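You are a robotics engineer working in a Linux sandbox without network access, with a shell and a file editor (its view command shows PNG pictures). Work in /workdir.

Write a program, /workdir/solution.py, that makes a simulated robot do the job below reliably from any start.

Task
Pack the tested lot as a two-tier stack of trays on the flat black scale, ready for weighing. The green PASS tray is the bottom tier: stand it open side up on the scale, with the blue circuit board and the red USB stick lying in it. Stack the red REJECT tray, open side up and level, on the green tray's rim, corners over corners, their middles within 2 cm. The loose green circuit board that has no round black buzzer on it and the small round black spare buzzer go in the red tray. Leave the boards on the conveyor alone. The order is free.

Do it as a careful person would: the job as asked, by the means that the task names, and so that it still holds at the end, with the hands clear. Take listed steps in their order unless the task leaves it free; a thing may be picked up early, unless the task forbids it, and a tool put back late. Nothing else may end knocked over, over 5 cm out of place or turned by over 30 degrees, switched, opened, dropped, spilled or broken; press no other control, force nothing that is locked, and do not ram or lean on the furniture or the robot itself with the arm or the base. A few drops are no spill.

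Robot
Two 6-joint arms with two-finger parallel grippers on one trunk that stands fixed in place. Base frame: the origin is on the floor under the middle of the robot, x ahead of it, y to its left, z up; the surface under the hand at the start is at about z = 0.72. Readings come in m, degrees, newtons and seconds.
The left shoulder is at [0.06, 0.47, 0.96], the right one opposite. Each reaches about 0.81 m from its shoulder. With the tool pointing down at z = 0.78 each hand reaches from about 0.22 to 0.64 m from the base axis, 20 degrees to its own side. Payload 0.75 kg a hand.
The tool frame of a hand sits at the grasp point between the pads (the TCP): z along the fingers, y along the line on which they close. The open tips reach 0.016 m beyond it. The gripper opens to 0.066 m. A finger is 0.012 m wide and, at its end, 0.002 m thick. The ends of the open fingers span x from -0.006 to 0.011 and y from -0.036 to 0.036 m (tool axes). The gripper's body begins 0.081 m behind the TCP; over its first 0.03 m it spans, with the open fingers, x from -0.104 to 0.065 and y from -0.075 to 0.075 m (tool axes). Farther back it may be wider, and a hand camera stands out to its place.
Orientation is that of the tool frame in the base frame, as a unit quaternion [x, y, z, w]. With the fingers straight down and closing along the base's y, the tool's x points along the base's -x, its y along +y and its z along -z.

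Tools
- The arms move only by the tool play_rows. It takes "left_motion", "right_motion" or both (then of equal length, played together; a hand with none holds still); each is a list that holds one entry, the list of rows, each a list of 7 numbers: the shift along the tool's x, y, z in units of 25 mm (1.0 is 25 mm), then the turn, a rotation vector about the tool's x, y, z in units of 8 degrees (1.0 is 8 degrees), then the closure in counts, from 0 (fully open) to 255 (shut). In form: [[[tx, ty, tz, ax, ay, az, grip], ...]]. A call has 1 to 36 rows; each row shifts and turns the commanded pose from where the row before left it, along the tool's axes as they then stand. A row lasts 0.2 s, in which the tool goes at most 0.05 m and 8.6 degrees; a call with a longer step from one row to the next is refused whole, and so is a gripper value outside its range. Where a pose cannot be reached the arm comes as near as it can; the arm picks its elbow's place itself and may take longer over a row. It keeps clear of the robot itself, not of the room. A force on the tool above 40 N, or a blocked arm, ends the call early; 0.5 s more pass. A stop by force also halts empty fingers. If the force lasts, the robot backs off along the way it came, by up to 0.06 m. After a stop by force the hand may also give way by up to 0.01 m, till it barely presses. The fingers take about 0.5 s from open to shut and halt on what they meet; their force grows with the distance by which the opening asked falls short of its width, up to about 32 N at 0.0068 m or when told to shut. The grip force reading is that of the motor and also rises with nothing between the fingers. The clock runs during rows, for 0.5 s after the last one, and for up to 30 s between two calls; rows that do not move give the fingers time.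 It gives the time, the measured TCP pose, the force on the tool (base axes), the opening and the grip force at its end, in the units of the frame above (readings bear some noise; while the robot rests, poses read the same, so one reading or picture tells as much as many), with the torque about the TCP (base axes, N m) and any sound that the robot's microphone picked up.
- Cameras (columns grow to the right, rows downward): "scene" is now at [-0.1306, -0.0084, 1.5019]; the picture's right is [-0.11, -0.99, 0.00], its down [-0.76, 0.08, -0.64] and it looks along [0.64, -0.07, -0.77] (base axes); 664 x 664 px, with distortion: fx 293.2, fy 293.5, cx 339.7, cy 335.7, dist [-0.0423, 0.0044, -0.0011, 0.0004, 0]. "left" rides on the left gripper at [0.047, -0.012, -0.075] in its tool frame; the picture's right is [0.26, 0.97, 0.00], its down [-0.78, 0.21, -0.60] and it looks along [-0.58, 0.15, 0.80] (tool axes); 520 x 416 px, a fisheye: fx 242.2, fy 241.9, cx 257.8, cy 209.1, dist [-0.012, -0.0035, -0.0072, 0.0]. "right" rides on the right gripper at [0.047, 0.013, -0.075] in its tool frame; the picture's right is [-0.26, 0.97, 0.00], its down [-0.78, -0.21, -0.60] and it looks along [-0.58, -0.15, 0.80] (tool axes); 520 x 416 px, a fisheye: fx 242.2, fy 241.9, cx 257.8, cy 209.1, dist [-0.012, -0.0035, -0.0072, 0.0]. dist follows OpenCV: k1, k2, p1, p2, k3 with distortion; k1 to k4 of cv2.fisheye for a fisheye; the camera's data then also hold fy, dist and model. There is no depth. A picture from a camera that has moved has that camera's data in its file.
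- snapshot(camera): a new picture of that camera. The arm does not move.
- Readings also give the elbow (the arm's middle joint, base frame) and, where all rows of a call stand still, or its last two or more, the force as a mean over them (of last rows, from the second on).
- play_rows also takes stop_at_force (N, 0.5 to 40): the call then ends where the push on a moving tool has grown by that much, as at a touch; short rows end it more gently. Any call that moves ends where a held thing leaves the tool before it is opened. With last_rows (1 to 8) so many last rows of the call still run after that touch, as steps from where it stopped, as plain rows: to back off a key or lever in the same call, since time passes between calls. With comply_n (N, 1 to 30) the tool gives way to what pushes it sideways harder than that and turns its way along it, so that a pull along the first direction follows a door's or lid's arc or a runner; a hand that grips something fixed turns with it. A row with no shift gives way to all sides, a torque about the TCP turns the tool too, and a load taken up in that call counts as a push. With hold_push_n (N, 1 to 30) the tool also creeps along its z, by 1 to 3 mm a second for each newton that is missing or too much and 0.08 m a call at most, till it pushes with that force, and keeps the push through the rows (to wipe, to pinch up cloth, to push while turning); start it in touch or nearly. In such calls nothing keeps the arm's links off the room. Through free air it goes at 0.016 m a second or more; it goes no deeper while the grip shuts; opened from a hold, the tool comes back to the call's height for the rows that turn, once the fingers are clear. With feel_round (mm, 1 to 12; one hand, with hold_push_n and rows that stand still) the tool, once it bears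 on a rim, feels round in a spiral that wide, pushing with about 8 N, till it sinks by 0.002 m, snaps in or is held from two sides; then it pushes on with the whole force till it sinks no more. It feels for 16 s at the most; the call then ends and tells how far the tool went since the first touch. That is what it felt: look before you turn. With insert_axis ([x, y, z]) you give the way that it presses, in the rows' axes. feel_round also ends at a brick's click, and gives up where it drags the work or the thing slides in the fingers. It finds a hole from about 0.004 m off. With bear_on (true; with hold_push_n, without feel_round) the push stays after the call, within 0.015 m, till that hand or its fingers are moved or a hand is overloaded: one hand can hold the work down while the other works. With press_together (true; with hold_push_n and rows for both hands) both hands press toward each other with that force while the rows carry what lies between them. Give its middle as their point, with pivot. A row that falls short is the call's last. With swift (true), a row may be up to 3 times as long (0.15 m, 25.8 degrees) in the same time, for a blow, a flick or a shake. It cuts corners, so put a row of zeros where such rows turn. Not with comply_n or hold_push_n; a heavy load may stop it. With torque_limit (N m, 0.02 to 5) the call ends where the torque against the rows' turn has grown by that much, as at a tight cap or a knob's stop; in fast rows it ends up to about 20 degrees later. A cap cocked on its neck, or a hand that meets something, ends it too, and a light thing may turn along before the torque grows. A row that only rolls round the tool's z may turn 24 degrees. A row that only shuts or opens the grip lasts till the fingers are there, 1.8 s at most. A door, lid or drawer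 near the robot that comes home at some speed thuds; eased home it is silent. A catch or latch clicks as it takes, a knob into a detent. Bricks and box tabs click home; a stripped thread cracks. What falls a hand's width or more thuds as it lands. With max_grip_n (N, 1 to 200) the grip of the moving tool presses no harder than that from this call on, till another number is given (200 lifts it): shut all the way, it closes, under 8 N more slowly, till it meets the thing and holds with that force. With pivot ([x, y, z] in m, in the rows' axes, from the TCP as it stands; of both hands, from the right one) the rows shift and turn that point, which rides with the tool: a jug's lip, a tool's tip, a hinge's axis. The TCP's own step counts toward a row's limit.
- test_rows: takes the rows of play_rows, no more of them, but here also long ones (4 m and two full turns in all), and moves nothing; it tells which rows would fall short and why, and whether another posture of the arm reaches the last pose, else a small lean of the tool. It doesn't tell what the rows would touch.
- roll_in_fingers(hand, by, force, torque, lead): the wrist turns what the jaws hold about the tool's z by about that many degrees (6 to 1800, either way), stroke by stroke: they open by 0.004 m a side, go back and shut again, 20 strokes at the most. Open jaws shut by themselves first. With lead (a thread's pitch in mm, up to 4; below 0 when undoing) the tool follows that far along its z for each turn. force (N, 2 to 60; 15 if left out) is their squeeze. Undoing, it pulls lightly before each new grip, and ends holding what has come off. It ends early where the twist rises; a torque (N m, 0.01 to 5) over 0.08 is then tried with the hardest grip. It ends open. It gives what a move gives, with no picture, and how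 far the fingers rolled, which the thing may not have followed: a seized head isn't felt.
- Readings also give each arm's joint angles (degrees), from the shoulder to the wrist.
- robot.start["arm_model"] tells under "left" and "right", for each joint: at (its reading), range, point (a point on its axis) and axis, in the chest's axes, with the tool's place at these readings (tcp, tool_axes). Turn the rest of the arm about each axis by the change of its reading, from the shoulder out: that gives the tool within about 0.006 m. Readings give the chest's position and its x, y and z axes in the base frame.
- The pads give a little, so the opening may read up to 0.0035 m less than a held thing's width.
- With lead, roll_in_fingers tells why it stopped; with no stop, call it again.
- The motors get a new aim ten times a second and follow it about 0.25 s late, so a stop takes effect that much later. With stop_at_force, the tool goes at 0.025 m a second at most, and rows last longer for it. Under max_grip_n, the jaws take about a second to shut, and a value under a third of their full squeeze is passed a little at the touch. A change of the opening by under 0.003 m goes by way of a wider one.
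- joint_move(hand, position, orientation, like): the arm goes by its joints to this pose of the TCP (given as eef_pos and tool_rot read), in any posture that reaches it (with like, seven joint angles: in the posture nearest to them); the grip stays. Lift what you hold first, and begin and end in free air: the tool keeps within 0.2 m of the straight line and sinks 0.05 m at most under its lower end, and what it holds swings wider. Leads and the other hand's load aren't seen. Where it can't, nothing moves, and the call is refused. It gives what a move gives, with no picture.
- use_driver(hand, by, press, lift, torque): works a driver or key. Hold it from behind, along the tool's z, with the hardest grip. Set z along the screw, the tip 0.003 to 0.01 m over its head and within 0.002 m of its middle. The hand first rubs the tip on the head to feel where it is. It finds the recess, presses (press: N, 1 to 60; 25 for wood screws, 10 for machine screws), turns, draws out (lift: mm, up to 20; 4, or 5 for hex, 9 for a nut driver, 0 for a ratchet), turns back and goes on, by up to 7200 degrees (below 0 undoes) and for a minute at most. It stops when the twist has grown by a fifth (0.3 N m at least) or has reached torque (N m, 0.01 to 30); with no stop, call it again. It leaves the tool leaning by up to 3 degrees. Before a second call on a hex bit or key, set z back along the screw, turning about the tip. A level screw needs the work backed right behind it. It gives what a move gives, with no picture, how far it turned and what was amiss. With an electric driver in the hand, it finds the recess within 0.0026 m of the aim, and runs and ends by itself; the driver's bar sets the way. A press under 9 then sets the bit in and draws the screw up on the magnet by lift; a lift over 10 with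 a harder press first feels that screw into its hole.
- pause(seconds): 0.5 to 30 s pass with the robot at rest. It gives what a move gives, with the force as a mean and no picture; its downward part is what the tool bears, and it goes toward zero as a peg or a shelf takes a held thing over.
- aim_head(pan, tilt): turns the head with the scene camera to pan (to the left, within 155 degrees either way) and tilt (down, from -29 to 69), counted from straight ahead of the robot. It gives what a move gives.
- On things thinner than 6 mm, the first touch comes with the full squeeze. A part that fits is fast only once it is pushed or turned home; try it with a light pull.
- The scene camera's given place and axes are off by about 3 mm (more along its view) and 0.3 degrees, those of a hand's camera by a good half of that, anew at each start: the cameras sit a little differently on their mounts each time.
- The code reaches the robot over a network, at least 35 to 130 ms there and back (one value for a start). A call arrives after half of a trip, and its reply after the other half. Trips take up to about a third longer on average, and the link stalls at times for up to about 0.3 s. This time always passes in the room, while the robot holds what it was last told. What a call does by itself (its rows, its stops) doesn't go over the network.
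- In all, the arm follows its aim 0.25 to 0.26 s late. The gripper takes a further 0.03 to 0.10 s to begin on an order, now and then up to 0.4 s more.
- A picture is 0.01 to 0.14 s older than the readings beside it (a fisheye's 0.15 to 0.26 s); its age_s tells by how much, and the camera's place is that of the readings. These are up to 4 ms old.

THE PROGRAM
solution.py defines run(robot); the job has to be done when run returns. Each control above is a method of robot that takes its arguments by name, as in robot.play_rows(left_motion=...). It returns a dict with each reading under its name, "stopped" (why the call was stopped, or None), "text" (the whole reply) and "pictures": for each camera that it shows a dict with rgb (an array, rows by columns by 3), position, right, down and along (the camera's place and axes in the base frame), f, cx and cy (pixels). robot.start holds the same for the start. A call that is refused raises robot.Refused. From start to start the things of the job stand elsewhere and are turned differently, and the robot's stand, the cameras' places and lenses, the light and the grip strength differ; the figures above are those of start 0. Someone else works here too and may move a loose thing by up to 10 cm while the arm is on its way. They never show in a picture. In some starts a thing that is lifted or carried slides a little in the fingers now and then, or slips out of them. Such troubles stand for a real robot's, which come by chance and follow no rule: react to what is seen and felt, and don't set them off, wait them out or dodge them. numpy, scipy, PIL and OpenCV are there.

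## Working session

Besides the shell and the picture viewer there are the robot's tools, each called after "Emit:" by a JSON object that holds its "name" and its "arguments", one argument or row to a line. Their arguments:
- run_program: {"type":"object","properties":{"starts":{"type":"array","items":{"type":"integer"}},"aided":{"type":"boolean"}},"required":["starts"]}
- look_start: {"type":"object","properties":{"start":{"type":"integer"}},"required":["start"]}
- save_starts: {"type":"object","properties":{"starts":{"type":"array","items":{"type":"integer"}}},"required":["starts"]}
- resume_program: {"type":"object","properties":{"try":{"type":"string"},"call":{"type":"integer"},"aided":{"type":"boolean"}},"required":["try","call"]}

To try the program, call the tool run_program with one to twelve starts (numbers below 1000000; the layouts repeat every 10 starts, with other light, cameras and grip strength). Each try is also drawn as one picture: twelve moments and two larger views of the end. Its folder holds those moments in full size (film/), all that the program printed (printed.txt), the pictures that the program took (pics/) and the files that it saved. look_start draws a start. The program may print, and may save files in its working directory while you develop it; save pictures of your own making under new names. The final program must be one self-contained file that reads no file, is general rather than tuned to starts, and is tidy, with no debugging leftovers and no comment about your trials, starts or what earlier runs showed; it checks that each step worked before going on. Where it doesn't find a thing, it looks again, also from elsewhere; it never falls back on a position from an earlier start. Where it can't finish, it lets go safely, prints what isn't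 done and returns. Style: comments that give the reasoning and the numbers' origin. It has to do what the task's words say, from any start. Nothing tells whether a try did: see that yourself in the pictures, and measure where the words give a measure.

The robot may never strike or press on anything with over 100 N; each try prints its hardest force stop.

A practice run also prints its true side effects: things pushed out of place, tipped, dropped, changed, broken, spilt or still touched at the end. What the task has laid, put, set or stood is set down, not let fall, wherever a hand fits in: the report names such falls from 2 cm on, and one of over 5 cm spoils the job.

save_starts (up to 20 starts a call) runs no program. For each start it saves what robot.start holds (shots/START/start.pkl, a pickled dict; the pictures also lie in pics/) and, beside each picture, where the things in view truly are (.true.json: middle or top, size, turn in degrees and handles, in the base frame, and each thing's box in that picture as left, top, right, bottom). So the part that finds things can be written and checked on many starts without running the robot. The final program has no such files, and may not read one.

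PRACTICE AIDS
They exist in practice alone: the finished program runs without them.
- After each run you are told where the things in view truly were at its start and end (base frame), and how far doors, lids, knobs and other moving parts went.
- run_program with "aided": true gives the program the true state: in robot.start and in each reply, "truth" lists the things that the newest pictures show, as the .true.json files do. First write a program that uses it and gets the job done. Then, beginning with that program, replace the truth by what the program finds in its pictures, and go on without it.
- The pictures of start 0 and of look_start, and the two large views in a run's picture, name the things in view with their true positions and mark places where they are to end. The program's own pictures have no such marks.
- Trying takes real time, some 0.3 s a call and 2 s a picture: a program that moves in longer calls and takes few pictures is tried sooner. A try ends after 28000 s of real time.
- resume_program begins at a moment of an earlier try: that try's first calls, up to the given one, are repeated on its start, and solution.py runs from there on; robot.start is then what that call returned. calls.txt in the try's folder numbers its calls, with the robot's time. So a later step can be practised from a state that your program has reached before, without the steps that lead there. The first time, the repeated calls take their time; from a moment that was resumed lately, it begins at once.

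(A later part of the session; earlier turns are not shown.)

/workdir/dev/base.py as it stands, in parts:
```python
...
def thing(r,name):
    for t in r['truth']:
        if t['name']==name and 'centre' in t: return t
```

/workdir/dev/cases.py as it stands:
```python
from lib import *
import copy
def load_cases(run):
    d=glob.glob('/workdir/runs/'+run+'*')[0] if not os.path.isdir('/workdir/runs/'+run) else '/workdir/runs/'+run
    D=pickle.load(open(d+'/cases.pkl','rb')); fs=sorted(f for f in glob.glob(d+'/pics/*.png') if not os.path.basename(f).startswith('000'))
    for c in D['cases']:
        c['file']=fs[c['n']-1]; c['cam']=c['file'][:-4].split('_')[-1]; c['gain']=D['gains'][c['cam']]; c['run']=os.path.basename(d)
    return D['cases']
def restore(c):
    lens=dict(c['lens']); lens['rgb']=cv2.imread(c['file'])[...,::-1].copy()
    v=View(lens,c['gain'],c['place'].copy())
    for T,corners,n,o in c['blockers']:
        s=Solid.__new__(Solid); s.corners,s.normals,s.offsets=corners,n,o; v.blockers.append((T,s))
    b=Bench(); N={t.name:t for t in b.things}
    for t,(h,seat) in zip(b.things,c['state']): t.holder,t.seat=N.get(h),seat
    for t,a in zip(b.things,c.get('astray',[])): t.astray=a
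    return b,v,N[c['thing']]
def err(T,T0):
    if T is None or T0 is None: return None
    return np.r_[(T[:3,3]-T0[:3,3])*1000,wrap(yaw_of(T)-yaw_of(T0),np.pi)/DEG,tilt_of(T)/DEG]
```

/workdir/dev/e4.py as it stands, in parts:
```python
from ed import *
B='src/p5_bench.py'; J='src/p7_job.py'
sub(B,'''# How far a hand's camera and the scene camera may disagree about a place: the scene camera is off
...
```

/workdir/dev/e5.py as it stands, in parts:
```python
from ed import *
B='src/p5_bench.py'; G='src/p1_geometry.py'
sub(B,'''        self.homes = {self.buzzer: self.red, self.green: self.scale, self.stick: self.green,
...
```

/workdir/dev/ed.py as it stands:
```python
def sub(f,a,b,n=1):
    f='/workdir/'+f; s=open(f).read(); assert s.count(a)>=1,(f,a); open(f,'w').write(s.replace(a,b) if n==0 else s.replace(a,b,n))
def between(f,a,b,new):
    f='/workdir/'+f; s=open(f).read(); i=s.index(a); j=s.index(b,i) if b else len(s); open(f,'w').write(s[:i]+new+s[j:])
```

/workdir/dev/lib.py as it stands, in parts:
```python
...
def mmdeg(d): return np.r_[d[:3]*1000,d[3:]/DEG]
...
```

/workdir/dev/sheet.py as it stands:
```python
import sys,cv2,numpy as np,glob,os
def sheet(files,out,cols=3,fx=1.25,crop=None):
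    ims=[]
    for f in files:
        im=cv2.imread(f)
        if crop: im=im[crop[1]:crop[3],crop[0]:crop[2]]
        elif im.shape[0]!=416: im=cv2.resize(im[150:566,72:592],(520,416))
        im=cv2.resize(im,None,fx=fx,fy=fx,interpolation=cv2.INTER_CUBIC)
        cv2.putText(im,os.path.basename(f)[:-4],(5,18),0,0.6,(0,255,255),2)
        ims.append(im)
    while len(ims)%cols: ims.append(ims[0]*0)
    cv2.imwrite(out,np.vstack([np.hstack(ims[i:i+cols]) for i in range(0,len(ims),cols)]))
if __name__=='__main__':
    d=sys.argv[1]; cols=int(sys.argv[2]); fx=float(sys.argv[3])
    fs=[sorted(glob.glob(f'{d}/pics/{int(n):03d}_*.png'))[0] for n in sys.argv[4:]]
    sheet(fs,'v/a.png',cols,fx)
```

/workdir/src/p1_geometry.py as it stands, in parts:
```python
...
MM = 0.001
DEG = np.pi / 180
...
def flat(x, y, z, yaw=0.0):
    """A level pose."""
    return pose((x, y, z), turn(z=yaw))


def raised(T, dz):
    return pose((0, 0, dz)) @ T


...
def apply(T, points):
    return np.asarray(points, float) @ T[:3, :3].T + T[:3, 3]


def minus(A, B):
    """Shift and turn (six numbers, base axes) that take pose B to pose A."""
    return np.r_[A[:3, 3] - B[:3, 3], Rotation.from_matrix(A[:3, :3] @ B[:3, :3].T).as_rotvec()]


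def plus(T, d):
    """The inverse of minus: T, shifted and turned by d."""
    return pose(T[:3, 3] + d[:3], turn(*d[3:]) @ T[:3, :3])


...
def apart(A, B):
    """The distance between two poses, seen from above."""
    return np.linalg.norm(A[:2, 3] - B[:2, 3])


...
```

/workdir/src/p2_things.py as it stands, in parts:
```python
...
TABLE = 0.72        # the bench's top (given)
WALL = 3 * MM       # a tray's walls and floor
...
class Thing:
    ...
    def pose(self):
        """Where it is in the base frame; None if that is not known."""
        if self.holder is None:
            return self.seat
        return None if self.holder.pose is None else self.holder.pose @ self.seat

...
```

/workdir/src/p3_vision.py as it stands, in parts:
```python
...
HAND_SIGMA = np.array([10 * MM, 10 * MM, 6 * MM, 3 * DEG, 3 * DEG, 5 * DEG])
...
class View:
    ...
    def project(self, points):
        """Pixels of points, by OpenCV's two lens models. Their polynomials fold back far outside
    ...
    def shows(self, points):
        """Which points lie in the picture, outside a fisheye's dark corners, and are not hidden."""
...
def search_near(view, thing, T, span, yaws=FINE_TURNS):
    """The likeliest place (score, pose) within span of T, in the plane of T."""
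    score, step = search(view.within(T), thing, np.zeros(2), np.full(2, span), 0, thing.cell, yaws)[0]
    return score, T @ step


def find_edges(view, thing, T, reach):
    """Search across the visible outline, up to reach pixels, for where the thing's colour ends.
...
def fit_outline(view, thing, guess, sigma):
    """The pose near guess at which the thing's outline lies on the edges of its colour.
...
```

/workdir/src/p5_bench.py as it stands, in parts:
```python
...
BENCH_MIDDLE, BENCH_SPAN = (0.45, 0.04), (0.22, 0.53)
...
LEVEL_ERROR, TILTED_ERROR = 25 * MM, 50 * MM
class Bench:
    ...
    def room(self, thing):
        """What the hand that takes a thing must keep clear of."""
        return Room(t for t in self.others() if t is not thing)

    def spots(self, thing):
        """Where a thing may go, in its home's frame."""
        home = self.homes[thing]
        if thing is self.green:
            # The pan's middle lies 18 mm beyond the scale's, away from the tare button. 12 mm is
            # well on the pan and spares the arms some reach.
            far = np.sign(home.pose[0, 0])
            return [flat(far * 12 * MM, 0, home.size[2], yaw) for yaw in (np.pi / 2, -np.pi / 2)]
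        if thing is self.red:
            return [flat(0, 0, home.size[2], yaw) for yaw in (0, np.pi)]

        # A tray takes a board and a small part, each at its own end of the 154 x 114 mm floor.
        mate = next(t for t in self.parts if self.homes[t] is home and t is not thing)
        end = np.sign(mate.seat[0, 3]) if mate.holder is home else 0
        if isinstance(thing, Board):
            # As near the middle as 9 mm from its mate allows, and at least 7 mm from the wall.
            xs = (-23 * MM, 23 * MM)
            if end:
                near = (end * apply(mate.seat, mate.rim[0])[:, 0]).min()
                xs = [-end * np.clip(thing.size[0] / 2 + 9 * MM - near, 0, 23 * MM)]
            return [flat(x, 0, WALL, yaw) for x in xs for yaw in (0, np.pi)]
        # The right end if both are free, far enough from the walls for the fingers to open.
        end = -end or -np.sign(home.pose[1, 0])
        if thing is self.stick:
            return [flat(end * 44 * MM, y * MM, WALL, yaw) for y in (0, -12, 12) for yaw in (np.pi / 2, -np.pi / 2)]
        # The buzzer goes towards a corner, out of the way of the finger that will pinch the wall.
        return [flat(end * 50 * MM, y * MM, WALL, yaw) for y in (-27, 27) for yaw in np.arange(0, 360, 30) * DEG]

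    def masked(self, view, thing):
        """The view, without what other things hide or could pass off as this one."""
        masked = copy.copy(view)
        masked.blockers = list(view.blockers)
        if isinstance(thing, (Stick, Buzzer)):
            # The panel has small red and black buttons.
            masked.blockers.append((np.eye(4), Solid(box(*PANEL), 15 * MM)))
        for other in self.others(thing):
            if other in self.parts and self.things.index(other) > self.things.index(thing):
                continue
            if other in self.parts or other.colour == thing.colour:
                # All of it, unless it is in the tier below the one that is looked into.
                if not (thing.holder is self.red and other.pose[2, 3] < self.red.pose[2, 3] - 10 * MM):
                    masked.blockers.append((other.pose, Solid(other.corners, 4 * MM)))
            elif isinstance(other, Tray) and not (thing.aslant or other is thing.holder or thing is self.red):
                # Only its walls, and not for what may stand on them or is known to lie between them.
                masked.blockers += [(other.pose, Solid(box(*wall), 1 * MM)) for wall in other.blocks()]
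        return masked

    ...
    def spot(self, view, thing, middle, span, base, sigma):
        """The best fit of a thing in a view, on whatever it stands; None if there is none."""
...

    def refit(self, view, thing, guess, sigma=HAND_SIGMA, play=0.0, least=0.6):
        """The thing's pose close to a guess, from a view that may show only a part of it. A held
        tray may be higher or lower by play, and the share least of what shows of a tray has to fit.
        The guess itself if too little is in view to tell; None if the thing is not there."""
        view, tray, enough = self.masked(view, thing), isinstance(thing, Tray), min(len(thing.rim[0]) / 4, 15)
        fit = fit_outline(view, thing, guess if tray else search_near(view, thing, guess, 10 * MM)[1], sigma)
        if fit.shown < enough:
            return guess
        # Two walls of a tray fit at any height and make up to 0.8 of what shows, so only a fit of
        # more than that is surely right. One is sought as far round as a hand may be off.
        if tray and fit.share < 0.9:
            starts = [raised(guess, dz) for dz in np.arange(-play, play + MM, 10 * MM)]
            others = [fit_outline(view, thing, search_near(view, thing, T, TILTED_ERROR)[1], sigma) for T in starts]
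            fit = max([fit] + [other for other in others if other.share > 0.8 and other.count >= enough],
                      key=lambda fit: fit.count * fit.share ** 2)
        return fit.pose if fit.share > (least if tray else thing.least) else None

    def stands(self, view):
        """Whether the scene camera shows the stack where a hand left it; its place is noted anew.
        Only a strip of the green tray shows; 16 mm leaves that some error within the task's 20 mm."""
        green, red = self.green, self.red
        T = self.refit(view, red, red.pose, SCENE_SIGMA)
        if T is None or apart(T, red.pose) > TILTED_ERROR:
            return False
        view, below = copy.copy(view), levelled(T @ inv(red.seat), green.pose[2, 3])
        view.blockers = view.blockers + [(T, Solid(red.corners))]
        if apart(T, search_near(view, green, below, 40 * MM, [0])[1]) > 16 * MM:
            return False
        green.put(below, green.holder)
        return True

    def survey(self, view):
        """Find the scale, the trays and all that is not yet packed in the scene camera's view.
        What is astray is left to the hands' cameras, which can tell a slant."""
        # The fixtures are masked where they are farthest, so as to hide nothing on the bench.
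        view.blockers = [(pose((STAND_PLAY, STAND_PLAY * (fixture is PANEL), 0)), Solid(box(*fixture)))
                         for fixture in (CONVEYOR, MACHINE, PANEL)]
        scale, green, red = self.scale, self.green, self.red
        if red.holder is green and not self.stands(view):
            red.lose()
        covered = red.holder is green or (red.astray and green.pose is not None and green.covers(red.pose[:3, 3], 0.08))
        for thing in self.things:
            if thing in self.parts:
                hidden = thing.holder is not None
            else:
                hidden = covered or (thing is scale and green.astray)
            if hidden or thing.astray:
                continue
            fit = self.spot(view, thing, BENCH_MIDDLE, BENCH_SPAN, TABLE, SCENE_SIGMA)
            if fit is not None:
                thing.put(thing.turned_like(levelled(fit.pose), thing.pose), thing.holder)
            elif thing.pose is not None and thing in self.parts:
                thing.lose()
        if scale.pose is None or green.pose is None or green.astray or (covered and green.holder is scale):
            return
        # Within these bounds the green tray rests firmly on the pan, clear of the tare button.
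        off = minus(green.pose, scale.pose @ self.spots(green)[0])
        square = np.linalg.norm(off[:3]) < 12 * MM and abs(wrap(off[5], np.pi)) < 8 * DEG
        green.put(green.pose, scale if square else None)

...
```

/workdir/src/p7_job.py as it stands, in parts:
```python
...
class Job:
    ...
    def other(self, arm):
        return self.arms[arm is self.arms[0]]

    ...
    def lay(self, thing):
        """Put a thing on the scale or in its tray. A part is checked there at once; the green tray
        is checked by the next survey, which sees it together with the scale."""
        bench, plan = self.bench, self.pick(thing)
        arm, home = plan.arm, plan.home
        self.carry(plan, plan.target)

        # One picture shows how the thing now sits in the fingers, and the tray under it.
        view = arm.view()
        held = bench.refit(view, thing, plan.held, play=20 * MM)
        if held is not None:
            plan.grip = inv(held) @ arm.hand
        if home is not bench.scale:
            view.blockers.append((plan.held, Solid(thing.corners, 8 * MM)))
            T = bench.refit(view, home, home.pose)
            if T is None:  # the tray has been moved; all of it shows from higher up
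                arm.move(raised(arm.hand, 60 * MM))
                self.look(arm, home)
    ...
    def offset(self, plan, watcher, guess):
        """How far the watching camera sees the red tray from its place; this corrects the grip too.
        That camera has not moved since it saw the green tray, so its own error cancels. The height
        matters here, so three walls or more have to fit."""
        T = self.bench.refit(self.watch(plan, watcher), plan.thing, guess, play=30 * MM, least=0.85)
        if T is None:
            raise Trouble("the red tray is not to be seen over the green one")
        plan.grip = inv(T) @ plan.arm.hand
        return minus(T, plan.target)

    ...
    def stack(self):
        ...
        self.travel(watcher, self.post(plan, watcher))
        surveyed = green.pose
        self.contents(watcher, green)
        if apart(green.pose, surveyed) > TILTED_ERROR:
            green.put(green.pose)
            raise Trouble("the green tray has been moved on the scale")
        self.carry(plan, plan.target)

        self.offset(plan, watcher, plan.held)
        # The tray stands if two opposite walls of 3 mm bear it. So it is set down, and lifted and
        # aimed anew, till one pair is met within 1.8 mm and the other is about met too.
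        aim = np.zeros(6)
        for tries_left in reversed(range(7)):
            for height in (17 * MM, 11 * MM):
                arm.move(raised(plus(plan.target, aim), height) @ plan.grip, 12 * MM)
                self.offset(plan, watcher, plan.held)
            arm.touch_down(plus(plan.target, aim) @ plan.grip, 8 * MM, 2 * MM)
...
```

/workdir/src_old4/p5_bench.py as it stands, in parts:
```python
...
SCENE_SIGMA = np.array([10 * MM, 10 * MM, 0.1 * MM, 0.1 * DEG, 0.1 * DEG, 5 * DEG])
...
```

```bash
cd /workdir && cut -c1-190 runs/025_start94/log.txt | sed -n '/SOUGHT buzzer/,/LAID buzzer/p'; cd dev; python3 - <<'E'
from cases import *
C=load_cases('025_start94')
print([(c['call'],os.path.basename(c['file'])) for c in C if 165<c['call']<200 and c['thing']=='red tray'])
fs=[c['file'] for c in C if 165<c['call']<199 and c['thing']=='red tray']
from sheet import sheet
sheet(fs,'../v/a.png',3,0.95)
E
cd ..; grep -h -B1 -A8 "picked buzzer" runs/022_*/log.txt runs/025_*/log.txt | grep -E "touch|TRUE|LAID" | cut -c1-150 | awk 'NR%1==0' | grep -A2 -E "^\[[0-9]+\] touch" | cut -c1-120 | head -70
```

```text
[165] SOUGHT buzzer None [ 9.5  2.2  0.  87.   0. ] true tilt 0 z [0.72, 0.73]
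[165] PLAN buzzer right lean 28 [-0.  -6.6 17.9] spot [-50. -27.]
[167] see right red tray True  0.81 1.00 [0.5 0.8] err [ 8.   4.9 -0.  -0.1  0. ] shift [ 6.7  3.2 11.5] [ 5.4  2.4 -2.6]
[170] see right buzzer True ASTRAY 0.38 1.00 [2.9 2.4] err [-0.3 10.  -3.  87.   0. ]
[170] PLAN buzzer right lean 21 [-0.  -4.8 17.8] spot [-50. -27.]
[174] see right buzzer True ASTRAY 0.35 1.00 [2.8 2.4] err [ 2.8  8.  -1.4 87.   0. ]
[176]   refit buzzer 1.00 24 [-0.2  0.5  0.   0.1 -0.3  0. ] err [ 2.7  8.5 -1.4 87.   0.3]
[183] touch right over 8.6 hand-goal [ 1.5  0.6  8.5  0.3 -0.5 -0.1] deficits [0.6 3.  1.4 2.6 4.6]
[184] picked buzzer gap 11.8
[186]   refit buzzer 1.00 8 [ 0.  -0.5  0.9 -0.  -0.1 -0. ] err [16.   6.2 11.7 84.8  0.1]
[186]   refit red tray 0.15 7 [ 14.5 -11.7  -0.2  -0.2   0.1  -9.1] err [10.2 -8.3 -7.7  0.6  1.1]
[193] touch right over 11.3 hand-goal [ 2.1  1.5 11.4  0.3 -0.6 -0.2] deficits [-0.2  2.4  4.9  7. ]
[197] TRUE MOVE reject tray [  2. -12.   0.] tilt 0
[197] see right red tray True  0.95 1.00 [0.5 0.7] err [ 8.2  3.7 -0.   3.6  0. ] shift [ 8.9  3.2 11.2] [5.2 2.6 0.8]
[197] see right buzzer True  0.81 1.00 [2.6 2.4] err [11.9  4.2 -2.9 87.6  0. ]
[197] LAID buzzer red tray seat [-55.2 -24.2   3.  -30.    0. ] true [54.2 23.9  4.  66. ] tilt 0
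[(167, '199_right.png'), (186, '219_right.png'), (197, '231_right.png'), (199, '233_scene.png'), (199, '233_scene.png')]
[173] touch right over 5.6 hand-goal [ 0.8  0.6  5.7  0.1 -0.1  0.5] deficits [-0.4  3.2  2.1 -0.1  2.3  4.5]
[189] touch right over -6.0 hand-goal [-0.5 -0.3 -5.8  0.1 -0.3  0.2] deficits [-0.6  0.1 -1.   0.9 -1.3 -0.8  0.4 -0.1 
[194] LAID buzzer red tray seat [48.3 25.6  3.  30.   0. ] true [-47.4 -25.2   4.   20. ] tilt 0
[167] touch right over 3.0 hand-goal [-0.6  0.6  3.1 -0.2 -0.1  0. ] deficits [-0.  -0.9 -0.9 -1.1 -0.8  1.5  4. ]
[181] touch right over -1.8 hand-goal [-0.   0.7 -1.7  0.6 -0.2 -0.2] deficits [-0.8  0.   1.8  0.9  1.   0.3  2.1  4.5]
[186] LAID buzzer red tray seat [-51.4  27.7   3.   30.    0. ] true [ 50.  -26.6   4.  -84. ] tilt 0
[174] touch right over 2.6 hand-goal [-0.4  0.2  3.  -0.1 -0.1  0.2] deficits [ 0.3 -2.8 -2.1 -0.6 -0.7  1.4  3.6]
[188] touch right over -1.9 hand-goal [-0.2 -0.4 -1.6 -0.1  0.1 -0. ] deficits [-0.2 -0.8 -0.8 -1.5 -0.3 -0.2  1.4  3.8]
[193] LAID buzzer red tray seat [ 51.  25.   3. -30.   0.] true [-49.4 -25.1   4.   21. ] tilt 0
[181] touch right over 7.1 hand-goal [-0.7  0.4  7.   0.2 -0.2 -0. ] deficits [ 0.4 -1.8 -1.8  0.3  3.1]
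[195] touch right over -2.3 hand-goal [ 4.5  3.9  1.5  1.3 -0.8 -0. ] deficits [-1.3 -1.3  1.7 -0.7  0.7 -0.4  2.1  4.5]
[200] LAID buzzer red tray seat [51.1 29.8  3.   0.   0. ] true [-50.5 -28.9   4.   46. ] tilt 0
[154] touch right over 5.1 hand-goal [-0.1  0.4  5.3 -0.1  0.1  0.5] deficits [ 0.4 -0.4 -0.4 -0.8  1.2  3.6]
[169] touch right over -3.1 hand-goal [ 2.6  3.4 -3.   0.8 -0.5  0. ] deficits [-0.2 -0.4  0.4  0.1 -0.9  0.1  0.1  2.8 
[174] LAID buzzer red tray seat [-48.6  29.3   3.   60.    0. ] true [ 47. -29.   4. -35.] tilt 0
[168] touch right over 4.0 hand-goal [ 0.3  0.4  4.6  0.2 -0.  -0.2] deficits [-0.8 -2.2 -1.7  0.7  1.   3.3  5.8]
[181] touch right over -3.7 hand-goal [ 0.7  1.3 -3.5  0.3 -0.2 -0.1] deficits [-2.4  0.8 -0.3  0.9 -1.8  0.2  1.7]
[186] LAID buzzer red tray seat [-52.   27.3   3.   30.    0. ] true [ 51. -26.   4.  40.] tilt 0
[190] touch right over -1.1 hand-goal [ 1.4  1.  -0.9  0.1 -0.1  0.1] deficits [-1.1 -0.   0.6  1.6  0.1 -0.1  1.   3.5]
[205] touch right over -2.5 hand-goal [ 0.1 -0.2 -2.2  0.1  0.   0.2] deficits [ 1.  -0.8 -0.7  1.4  1.1  0.8  0.9  3.2 
[210] LAID buzzer red tray seat [ 53.6 -29.3   3.  -30.    0. ] true [-51.5  28.1   4.   -1. ] tilt 0
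[169] touch right over 4.8 hand-goal [ 2.2  0.7  4.9  0.1 -0.4  0.1] deficits [0.1 0.9 1.8 1.5 2.  3.3 5.8]
[183] touch right over -0.4 hand-goal [ 2.8  1.7  0.5  0.2 -0.4  0.1] deficits [-1.1  0.  -0.6  0.2  0.9  1.5  3.8  6.2]
[188] LAID buzzer red tray seat [ 49.2 -22.5   3.  -60.    0. ] true [-48.4  21.2   4.  -68. ] tilt 0
[156] touch right over -0.1 hand-goal [ 0.5 -0.5  0.2  0.1  0.2 -0.3] deficits [ 0.1 -0.9 -1.5 -1.  -1.3 -0.6  0.9  3.4]
[171] touch right over -3.2 hand-goal [ 1.3  1.5 -2.7  0.5 -0.5  0.4] deficits [-4.   2.   3.5  3.4  2.3  1.6  4.   6.3]
[177] LAID buzzer red tray seat [-49.6 -27.6   3.  -60.    0. ] true [ 49.1  26.7   4.  -62. ] tilt 0
[177] touch right over 4.2 hand-goal [ 1.1  1.4  4.8 -0.1 -0.4 -0.2] deficits [ 0.6 -0.9  0.1  0.4  0.5  2.8  5.2]
[193] touch right over -9.1 hand-goal [ 1.1  0.9 -8.9  0.2 -0.8 -0.1] deficits [-2.9  1.   0.9 -0.5  1.1  1.8  2.4 -0.2 
[198] LAID buzzer red tray seat [47.6 29.4  3.  30.   0. ] true [-47.  -27.4   4.   18. ] tilt 0
[154] touch right over 5.2 hand-goal [-0.7  0.1  5.4  0.1  0.  -0.4] deficits [ 0.3 -0.2 -0.8 -0.1  1.4  3.7]
[166] touch right over -0.4 hand-goal [ 1.3  1.2  2.6  0.3 -0.1 -0.1] deficits [-0.4 -1.6 -4.4 -3.9 -2.2  0.5]
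[171] LAID buzzer red tray seat [-48.7  25.8   3.   30.    0. ] true [ 48. -26.   4.  72.] tilt 0
[186] touch right over 7.2 hand-goal [ 1.7  1.6  7.8  0.1 -0.5 -0.1] deficits [-1.2  1.3  0.8  2.   4.4]
[202] touch right over -7.2 hand-goal [ 1.1 -0.9 -7.4 -0.2  0.1  0. ] deficits [-0.4 -1.2 -0.8 -0.3  0.3  1.   0.7 -1.1 
[207] LAID buzzer red tray seat [-52.1 -24.6   3.   60.    0. ] true [ 51.4  24.1   4.  -74. ] tilt 0
[288] touch right over 9.8 hand-goal [ 1.2  1.8  9.7  0.6 -0.5  0.1] deficits [0.1 0.2 2.8 5.3]
[293] LAID buzzer red tray seat [-54.6 -36.3   3.   30.    0. ] true [53.4 35.9  4.  69. ] tilt 0
[194] touch right over 0.4 hand-goal [ 0.2  0.6  0.2  0.2 -0.3  0.1] deficits [ 0.6 -0.  -1.1 -1.7 -0.8 -0.6  1.4  3.9]
[208] touch right over -1.3 hand-goal [ 1.   1.3 -1.3  0.2 -0.5  0.1] deficits [ 1.   0.4  0.1 -0.6 -1.1 -0.3  1.9  4.2]
[213] TRUE MOVE pass tray [-3.  3.  0.] tilt 0
[213] LAID buzzer red tray seat [ 53.  -27.6   3.  -60.    0. ] true [-52.5  27.1   4.  -63. ] tilt 0
[192] touch right over 6.4 hand-goal [ 2.7  2.2  6.5  0.6 -0.7 -0.1] deficits [1.9 0.6 2.3 1.7 2.3 4.9]
[204] touch right over 7.0 hand-goal [ 1.6 -0.2  7.4 -0.3 -0.2 -0.1] deficits [-0.9  0.7  1.1  3.6  5.9]
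[209] LAID buzzer red tray seat [-51.5 -28.7   3.   30.    0. ] true [50.5 28.1  4.  38. ] tilt 0
[182] touch right over 7.1 hand-goal [ 0.6  0.5  7.   0.2 -0.5  0.1] deficits [ 1.2 -0.3  0.4  1.6  3.1  5.6]
[196] touch right over -2.9 hand-goal [ 3.2  3.8  0.8  0.5 -0.7  0.2] deficits [ 2.6  1.7 -1.9 -3.5 -1.5 -1.8  0.3  2.6]
[201] LAID buzzer red tray seat [-47. -30.   3.   0.   0.] true [46.1 28.9  4.  46. ] tilt 0
[183] touch right over 8.6 hand-goal [ 1.5  0.6  8.5  0.3 -0.5 -0.1] deficits [0.6 3.  1.4 2.6 4.6]
[193] touch right over 11.3 hand-goal [ 2.1  1.5 11.4  0.3 -0.6 -0.2] deficits [-0.2  2.4  4.9  7. ]
[197] TRUE MOVE reject tray [  2. -12.   0.] tilt 0
[197] LAID buzzer red tray seat [-55.2 -24.2   3.  -30.    0. ] true [54.2 23.9  4.  66. ] tilt 0
[162] touch right over -1.7 hand-goal [ 1.2  0.4 -1.6  0.1 -0.3  0.3] deficits [ 1.6 -0.4  0.2  0.9  1.8  0.2  2.   2.2 
[176] touch right over -2.2 hand-goal [-0.7 -0.  -2.1 -0.1  0.2 -0. ] deficits [ 0.3 -2.4 -1.7 -1.3 -1.5 -0.6  0.9  3.3]
[181] LAID buzzer red tray seat [ 53.1 -31.5   3.  -60.    0. ] true [-51.  31.   4. -31.] tilt 0
```

View /workdir/v/a.png

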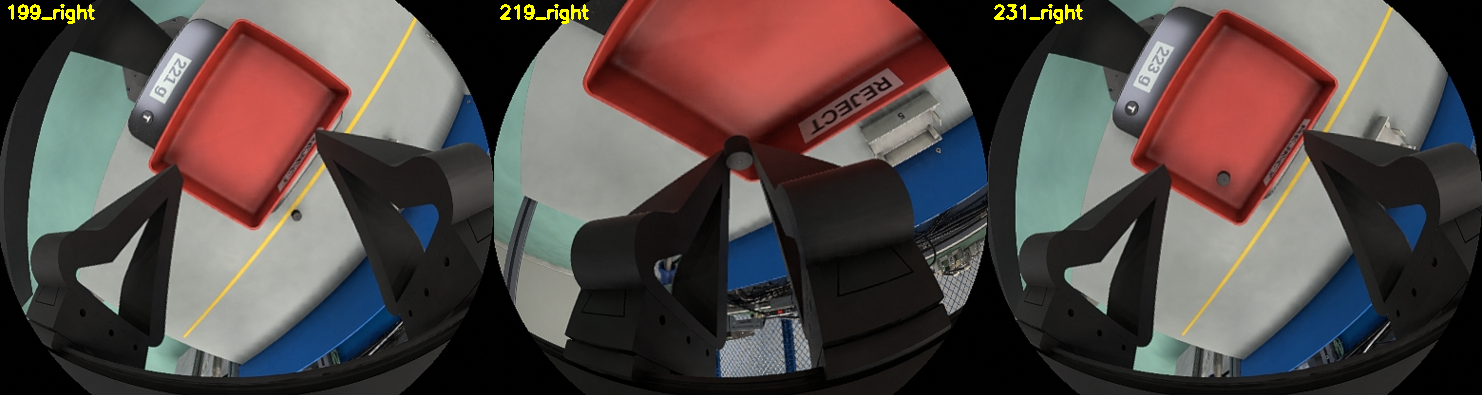

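```bash
cd /workdir/dev && cat > t3.py <<'E'
from cases import *
C=load_cases('025_start94')
c=[c for c in C if c['call']==186 and c['thing']=='red tray'][0]
b,v,t=restore(c); g=c['args'][0]; T0=c['truth']['red tray']; v=b.masked(v,t)
print('guess',err(g,T0))
def show(f):
    im=cv2.resize(v.lens['rgb'][...,::-1].copy(),None,fx=1.4,fy=1.4,interpolation=cv2.INTER_CUBIC)
    pts,ac,found,w=find_edges(v,t,f.pose,2.5)
    for a,bb,ww in zip(v.project(apply(f.pose,pts)),found,w):
        cv2.circle(im,tuple(np.round((a+.5)*1.4).astype(int)),3,(0,255,0) if ww>.3 and np.linalg.norm(a-bb)<1.2 else (255,0,0),-1)
    return im
f=fit_outline(v,t,g,HAND_SIGMA); print('first',f.share,f.count,f.shown,mmdeg(minus(f.pose,g)),err(f.pose,T0),mmdeg(f.spread))
ims=[show(f)]
for dz in (-10,0,10):
    s,N=search_near(v,t,raised(g,dz*MM),TILTED_ERROR); f=fit_outline(v,t,N,HAND_SIGMA); print(dz,'%.2f'%s,mmdeg(minus(N,g)),'%.2f'%f.share,f.count,f.shown,mmdeg(minus(f.pose,g)),err(f.pose,T0))
f=fit_outline(v,t,g,np.array([10*MM,10*MM,.1*MM,3*DEG,3*DEG,5*DEG])); print('z fixed',f.share,f.count,f.shown,mmdeg(minus(f.pose,g)),err(f.pose,T0))
f=fit_outline(v,t,plus(g,np.r_[.006,0,0,0,0,0]),HAND_SIGMA); print('near truth',f.share,f.count,f.shown,mmdeg(minus(f.pose,g)),err(f.pose,T0))
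ims.append(show(f))
cv2.imwrite('../v/a.png',np.hstack(ims))
E
python3 t3.py
```

```text
guess [ 8.   4.9 -0.  -0.1  0. ]
first 0.8235294117647058 42 51 [  2.3 -13.2  -7.7   0.8  -0.8   0.7] [10.2 -8.3 -7.7  0.6  1.1] [0.4 0.7 0.5 0.9 0.9 0.6]
-10 0.33 [  3.2 -15.  -10.    0.    0.    0. ] 0.81 43 53 [  2.3 -13.4  -7.9   0.9  -0.9   0.7] [10.3 -8.5 -7.9  0.6  1.2]
0 0.43 [ 15.2 -11.8   0.    0.    0.  -10. ] 0.15 7 47 [ 14.5 -11.7  -0.2  -0.2   0.1  -9.1] [22.5 -6.8 -0.2 -9.2  0.2]
10 0.49 [ 9.   3.1 10.   0.   0.   0. ] 1.00 37 37 [ 6.4  3.9 12.8  0.7 -1.   0.7] [14.4  8.8 12.8  0.6  1.2]
z fixed 0.5625 27 48 [ 3.9 -6.4  0.   0.1 -1.1  0.9] [11.8 -1.5 -0.   0.8  1.1]
near truth 1.0 37 37 [ 6.4  3.7 12.8  0.8 -1.1  0.7] [14.4  8.7 12.8  0.6  1.3]
```

View /workdir/v/a.png

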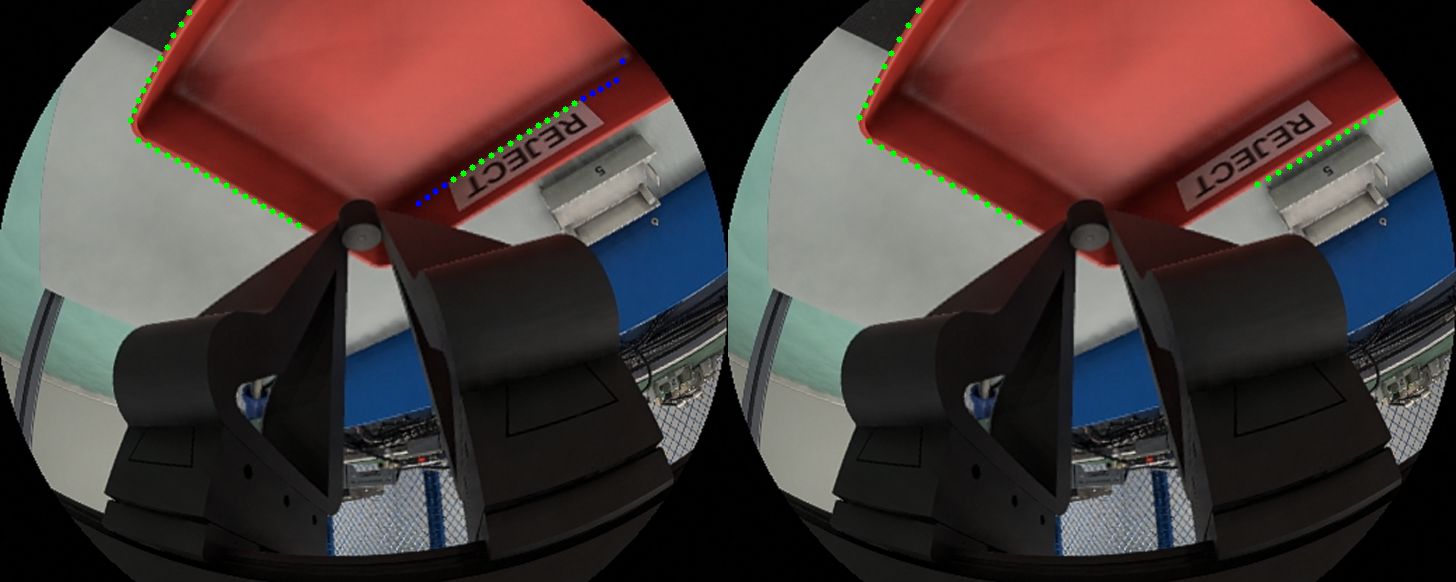

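```bash
cd /workdir/dev && cat reg5.py && python3 - <<'E'
from ed import *
f='src/p5_bench.py'
between(f,'    def refit(self, view','    def stands(','''    def refit(self, view, thing, guess, sigma=HAND_SIGMA, least=0.6):
        """The thing's pose close to a guess, from a view that may show only a part of it; of a
        tray, the share least of what shows has to fit. The guess itself if too little is in view
        to tell; None if the thing is not there."""
        view, tray, enough = self.masked(view, thing), isinstance(thing, Tray), min(len(thing.rim[0]) / 4, 15)
        fit = fit_outline(view, thing, guess if tray else search_near(view, thing, guess, 10 * MM)[1], sigma)
        if fit.shown < enough:
            return guess
        # Two walls of a tray fit at any height, and with a label's edge they make up over 0.8 of what
        # shows. So a better fit is sought as far round, and as far up and down, as a hand may be off.
        if tray and fit.share < 0.9:
            starts = [raised(guess, dz) for dz in np.arange(-30, 31, 10) * MM if abs(dz) < 6 * sigma[2]]
            others = [fit_outline(view, thing, search_near(view, thing, T, TILTED_ERROR)[1], sigma) for T in starts]
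            fit = max([fit] + [other for other in others if other.share > 0.8 and other.count >= enough],
                      key=lambda fit: fit.count * fit.share ** 2)
        return fit.pose if fit.share > (least if tray else thing.least) else None

''')
sub(f,'''            fit = self.spot(view, thing, BENCH_MIDDLE, BENCH_SPAN, TABLE, SCENE_SIGMA)
            if fit is not None:
''','''            fit = self.spot(view, thing, BENCH_MIDDLE, BENCH_SPAN, TABLE, SCENE_SIGMA)
            # A tray on the scale hides its far edge, and a fit may then slide by 20 mm along the
            # rest. So the scale keeps its place, unless it shows well somewhere else.
            if thing is scale and scale.pose is not None and fit is not None and (
                    apart(fit.pose, scale.pose) < 30 * MM or fit.score < 2 * scale.faint):
                continue
            if fit is not None:
''')
between(f,'        # The right end if both are free','    def masked(','''        # The right end if both are free, as far from the wall as leaves the board its room.
        end = -end or -np.sign(home.pose[1, 0])
        x, turns = (44, (90, -90)) if thing is self.stick else (41, range(0, 360, 30))
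        return [flat(end * x * MM, y * MM, WALL, yaw * DEG) for y in (0, -12, 12) for yaw in turns]

''')
f='src/p7_job.py'
sub(f,'plan.held, play=20 * MM)','plan.held)')
sub(f,'guess, play=30 * MM, least=0.85)','guess, least=0.85)')
E
```

```text
from cases import *
from multiprocessing import Pool
_fo=fit_outline; LOG=[]
def fit_outline(*a):
    f=_fo(*a); LOG.append(f); return f
import lib; lib.fit_outline=fit_outline
def one(c):
    b,v,t=restore(c); g=c['args'][0]; scene=c['cam']=='scene'
    held=c['ctx'] in ('offset','held')
    LOG.clear(); T=b.refit(v,t,g,SCENE_SIGMA if scene else HAND_SIGMA,play={"offset":0.03,"held":0.02}.get(c["ctx"],0),least=.85 if c["ctx"]=="offset" else .6)
    f=next((f for f in LOG if f.pose is T),None) if T is not None else max(LOG,key=lambda f:f.count*f.share**2)
    return dict(run=c['run'],call=c['call'],ctx=c['ctx'],name=t.name,n=len(LOG),first=LOG[0].share,share=f.share if f else -1,count=f.count if f else 0,ok=T is not None,d=None if f is None or f.pose is None else mmdeg(minus(f.pose,g)),e=err(T,c['truth'][t.name]))
if __name__=='__main__':
    C=[]
    for g in sys.argv[1:]:
      for d in sorted(glob.glob('/workdir/runs/'+g+'*')):
        if not os.path.exists(d+'/cases.pkl'): continue
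        for c in load_cases(os.path.basename(d)):
            if c['kind']=='refit' and 'tray' in c['thing']:
                g0=c['args'][0]; b,v,t=None,None,None
                i=['scale','green tray','red tray'].index(c['thing'])
                nb=len(c['blockers'])
                if c['cam']=='scene': c['ctx']='scene'
                elif nb>=9: c['ctx']='offset'
                elif nb==5: c['ctx']='home'
                else:
                    h,seat=c['state'][i]
                    c['ctx']='held' if h is None and apart(seat,g0)>1e-6 or abs(seat[2,3]-g0[2,3])>1e-6 and h is None else 'last'
                C.append(c)
    with Pool(2) as p: R=p.map(one,C,4)
    for ctx in ('scene','offset','home','held','last'):
        S=[r for r in R if r['ctx']==ctx]
        print(ctx,len(S),'share pct',(np.percentile([r['share'] for r in S if r['share']>=0],[0,2,10,50])*100).round(),'too little',sum(r['share']<0 for r in S))
        for r in S:
            if r['n']>1 or not r['ok']: print('   ',r['run'],r['call'],r['name'],'first %.2f -> %.2f'%(r['first'],r['share']),r['count'],r['ok'],r['d'],r['e'])
```

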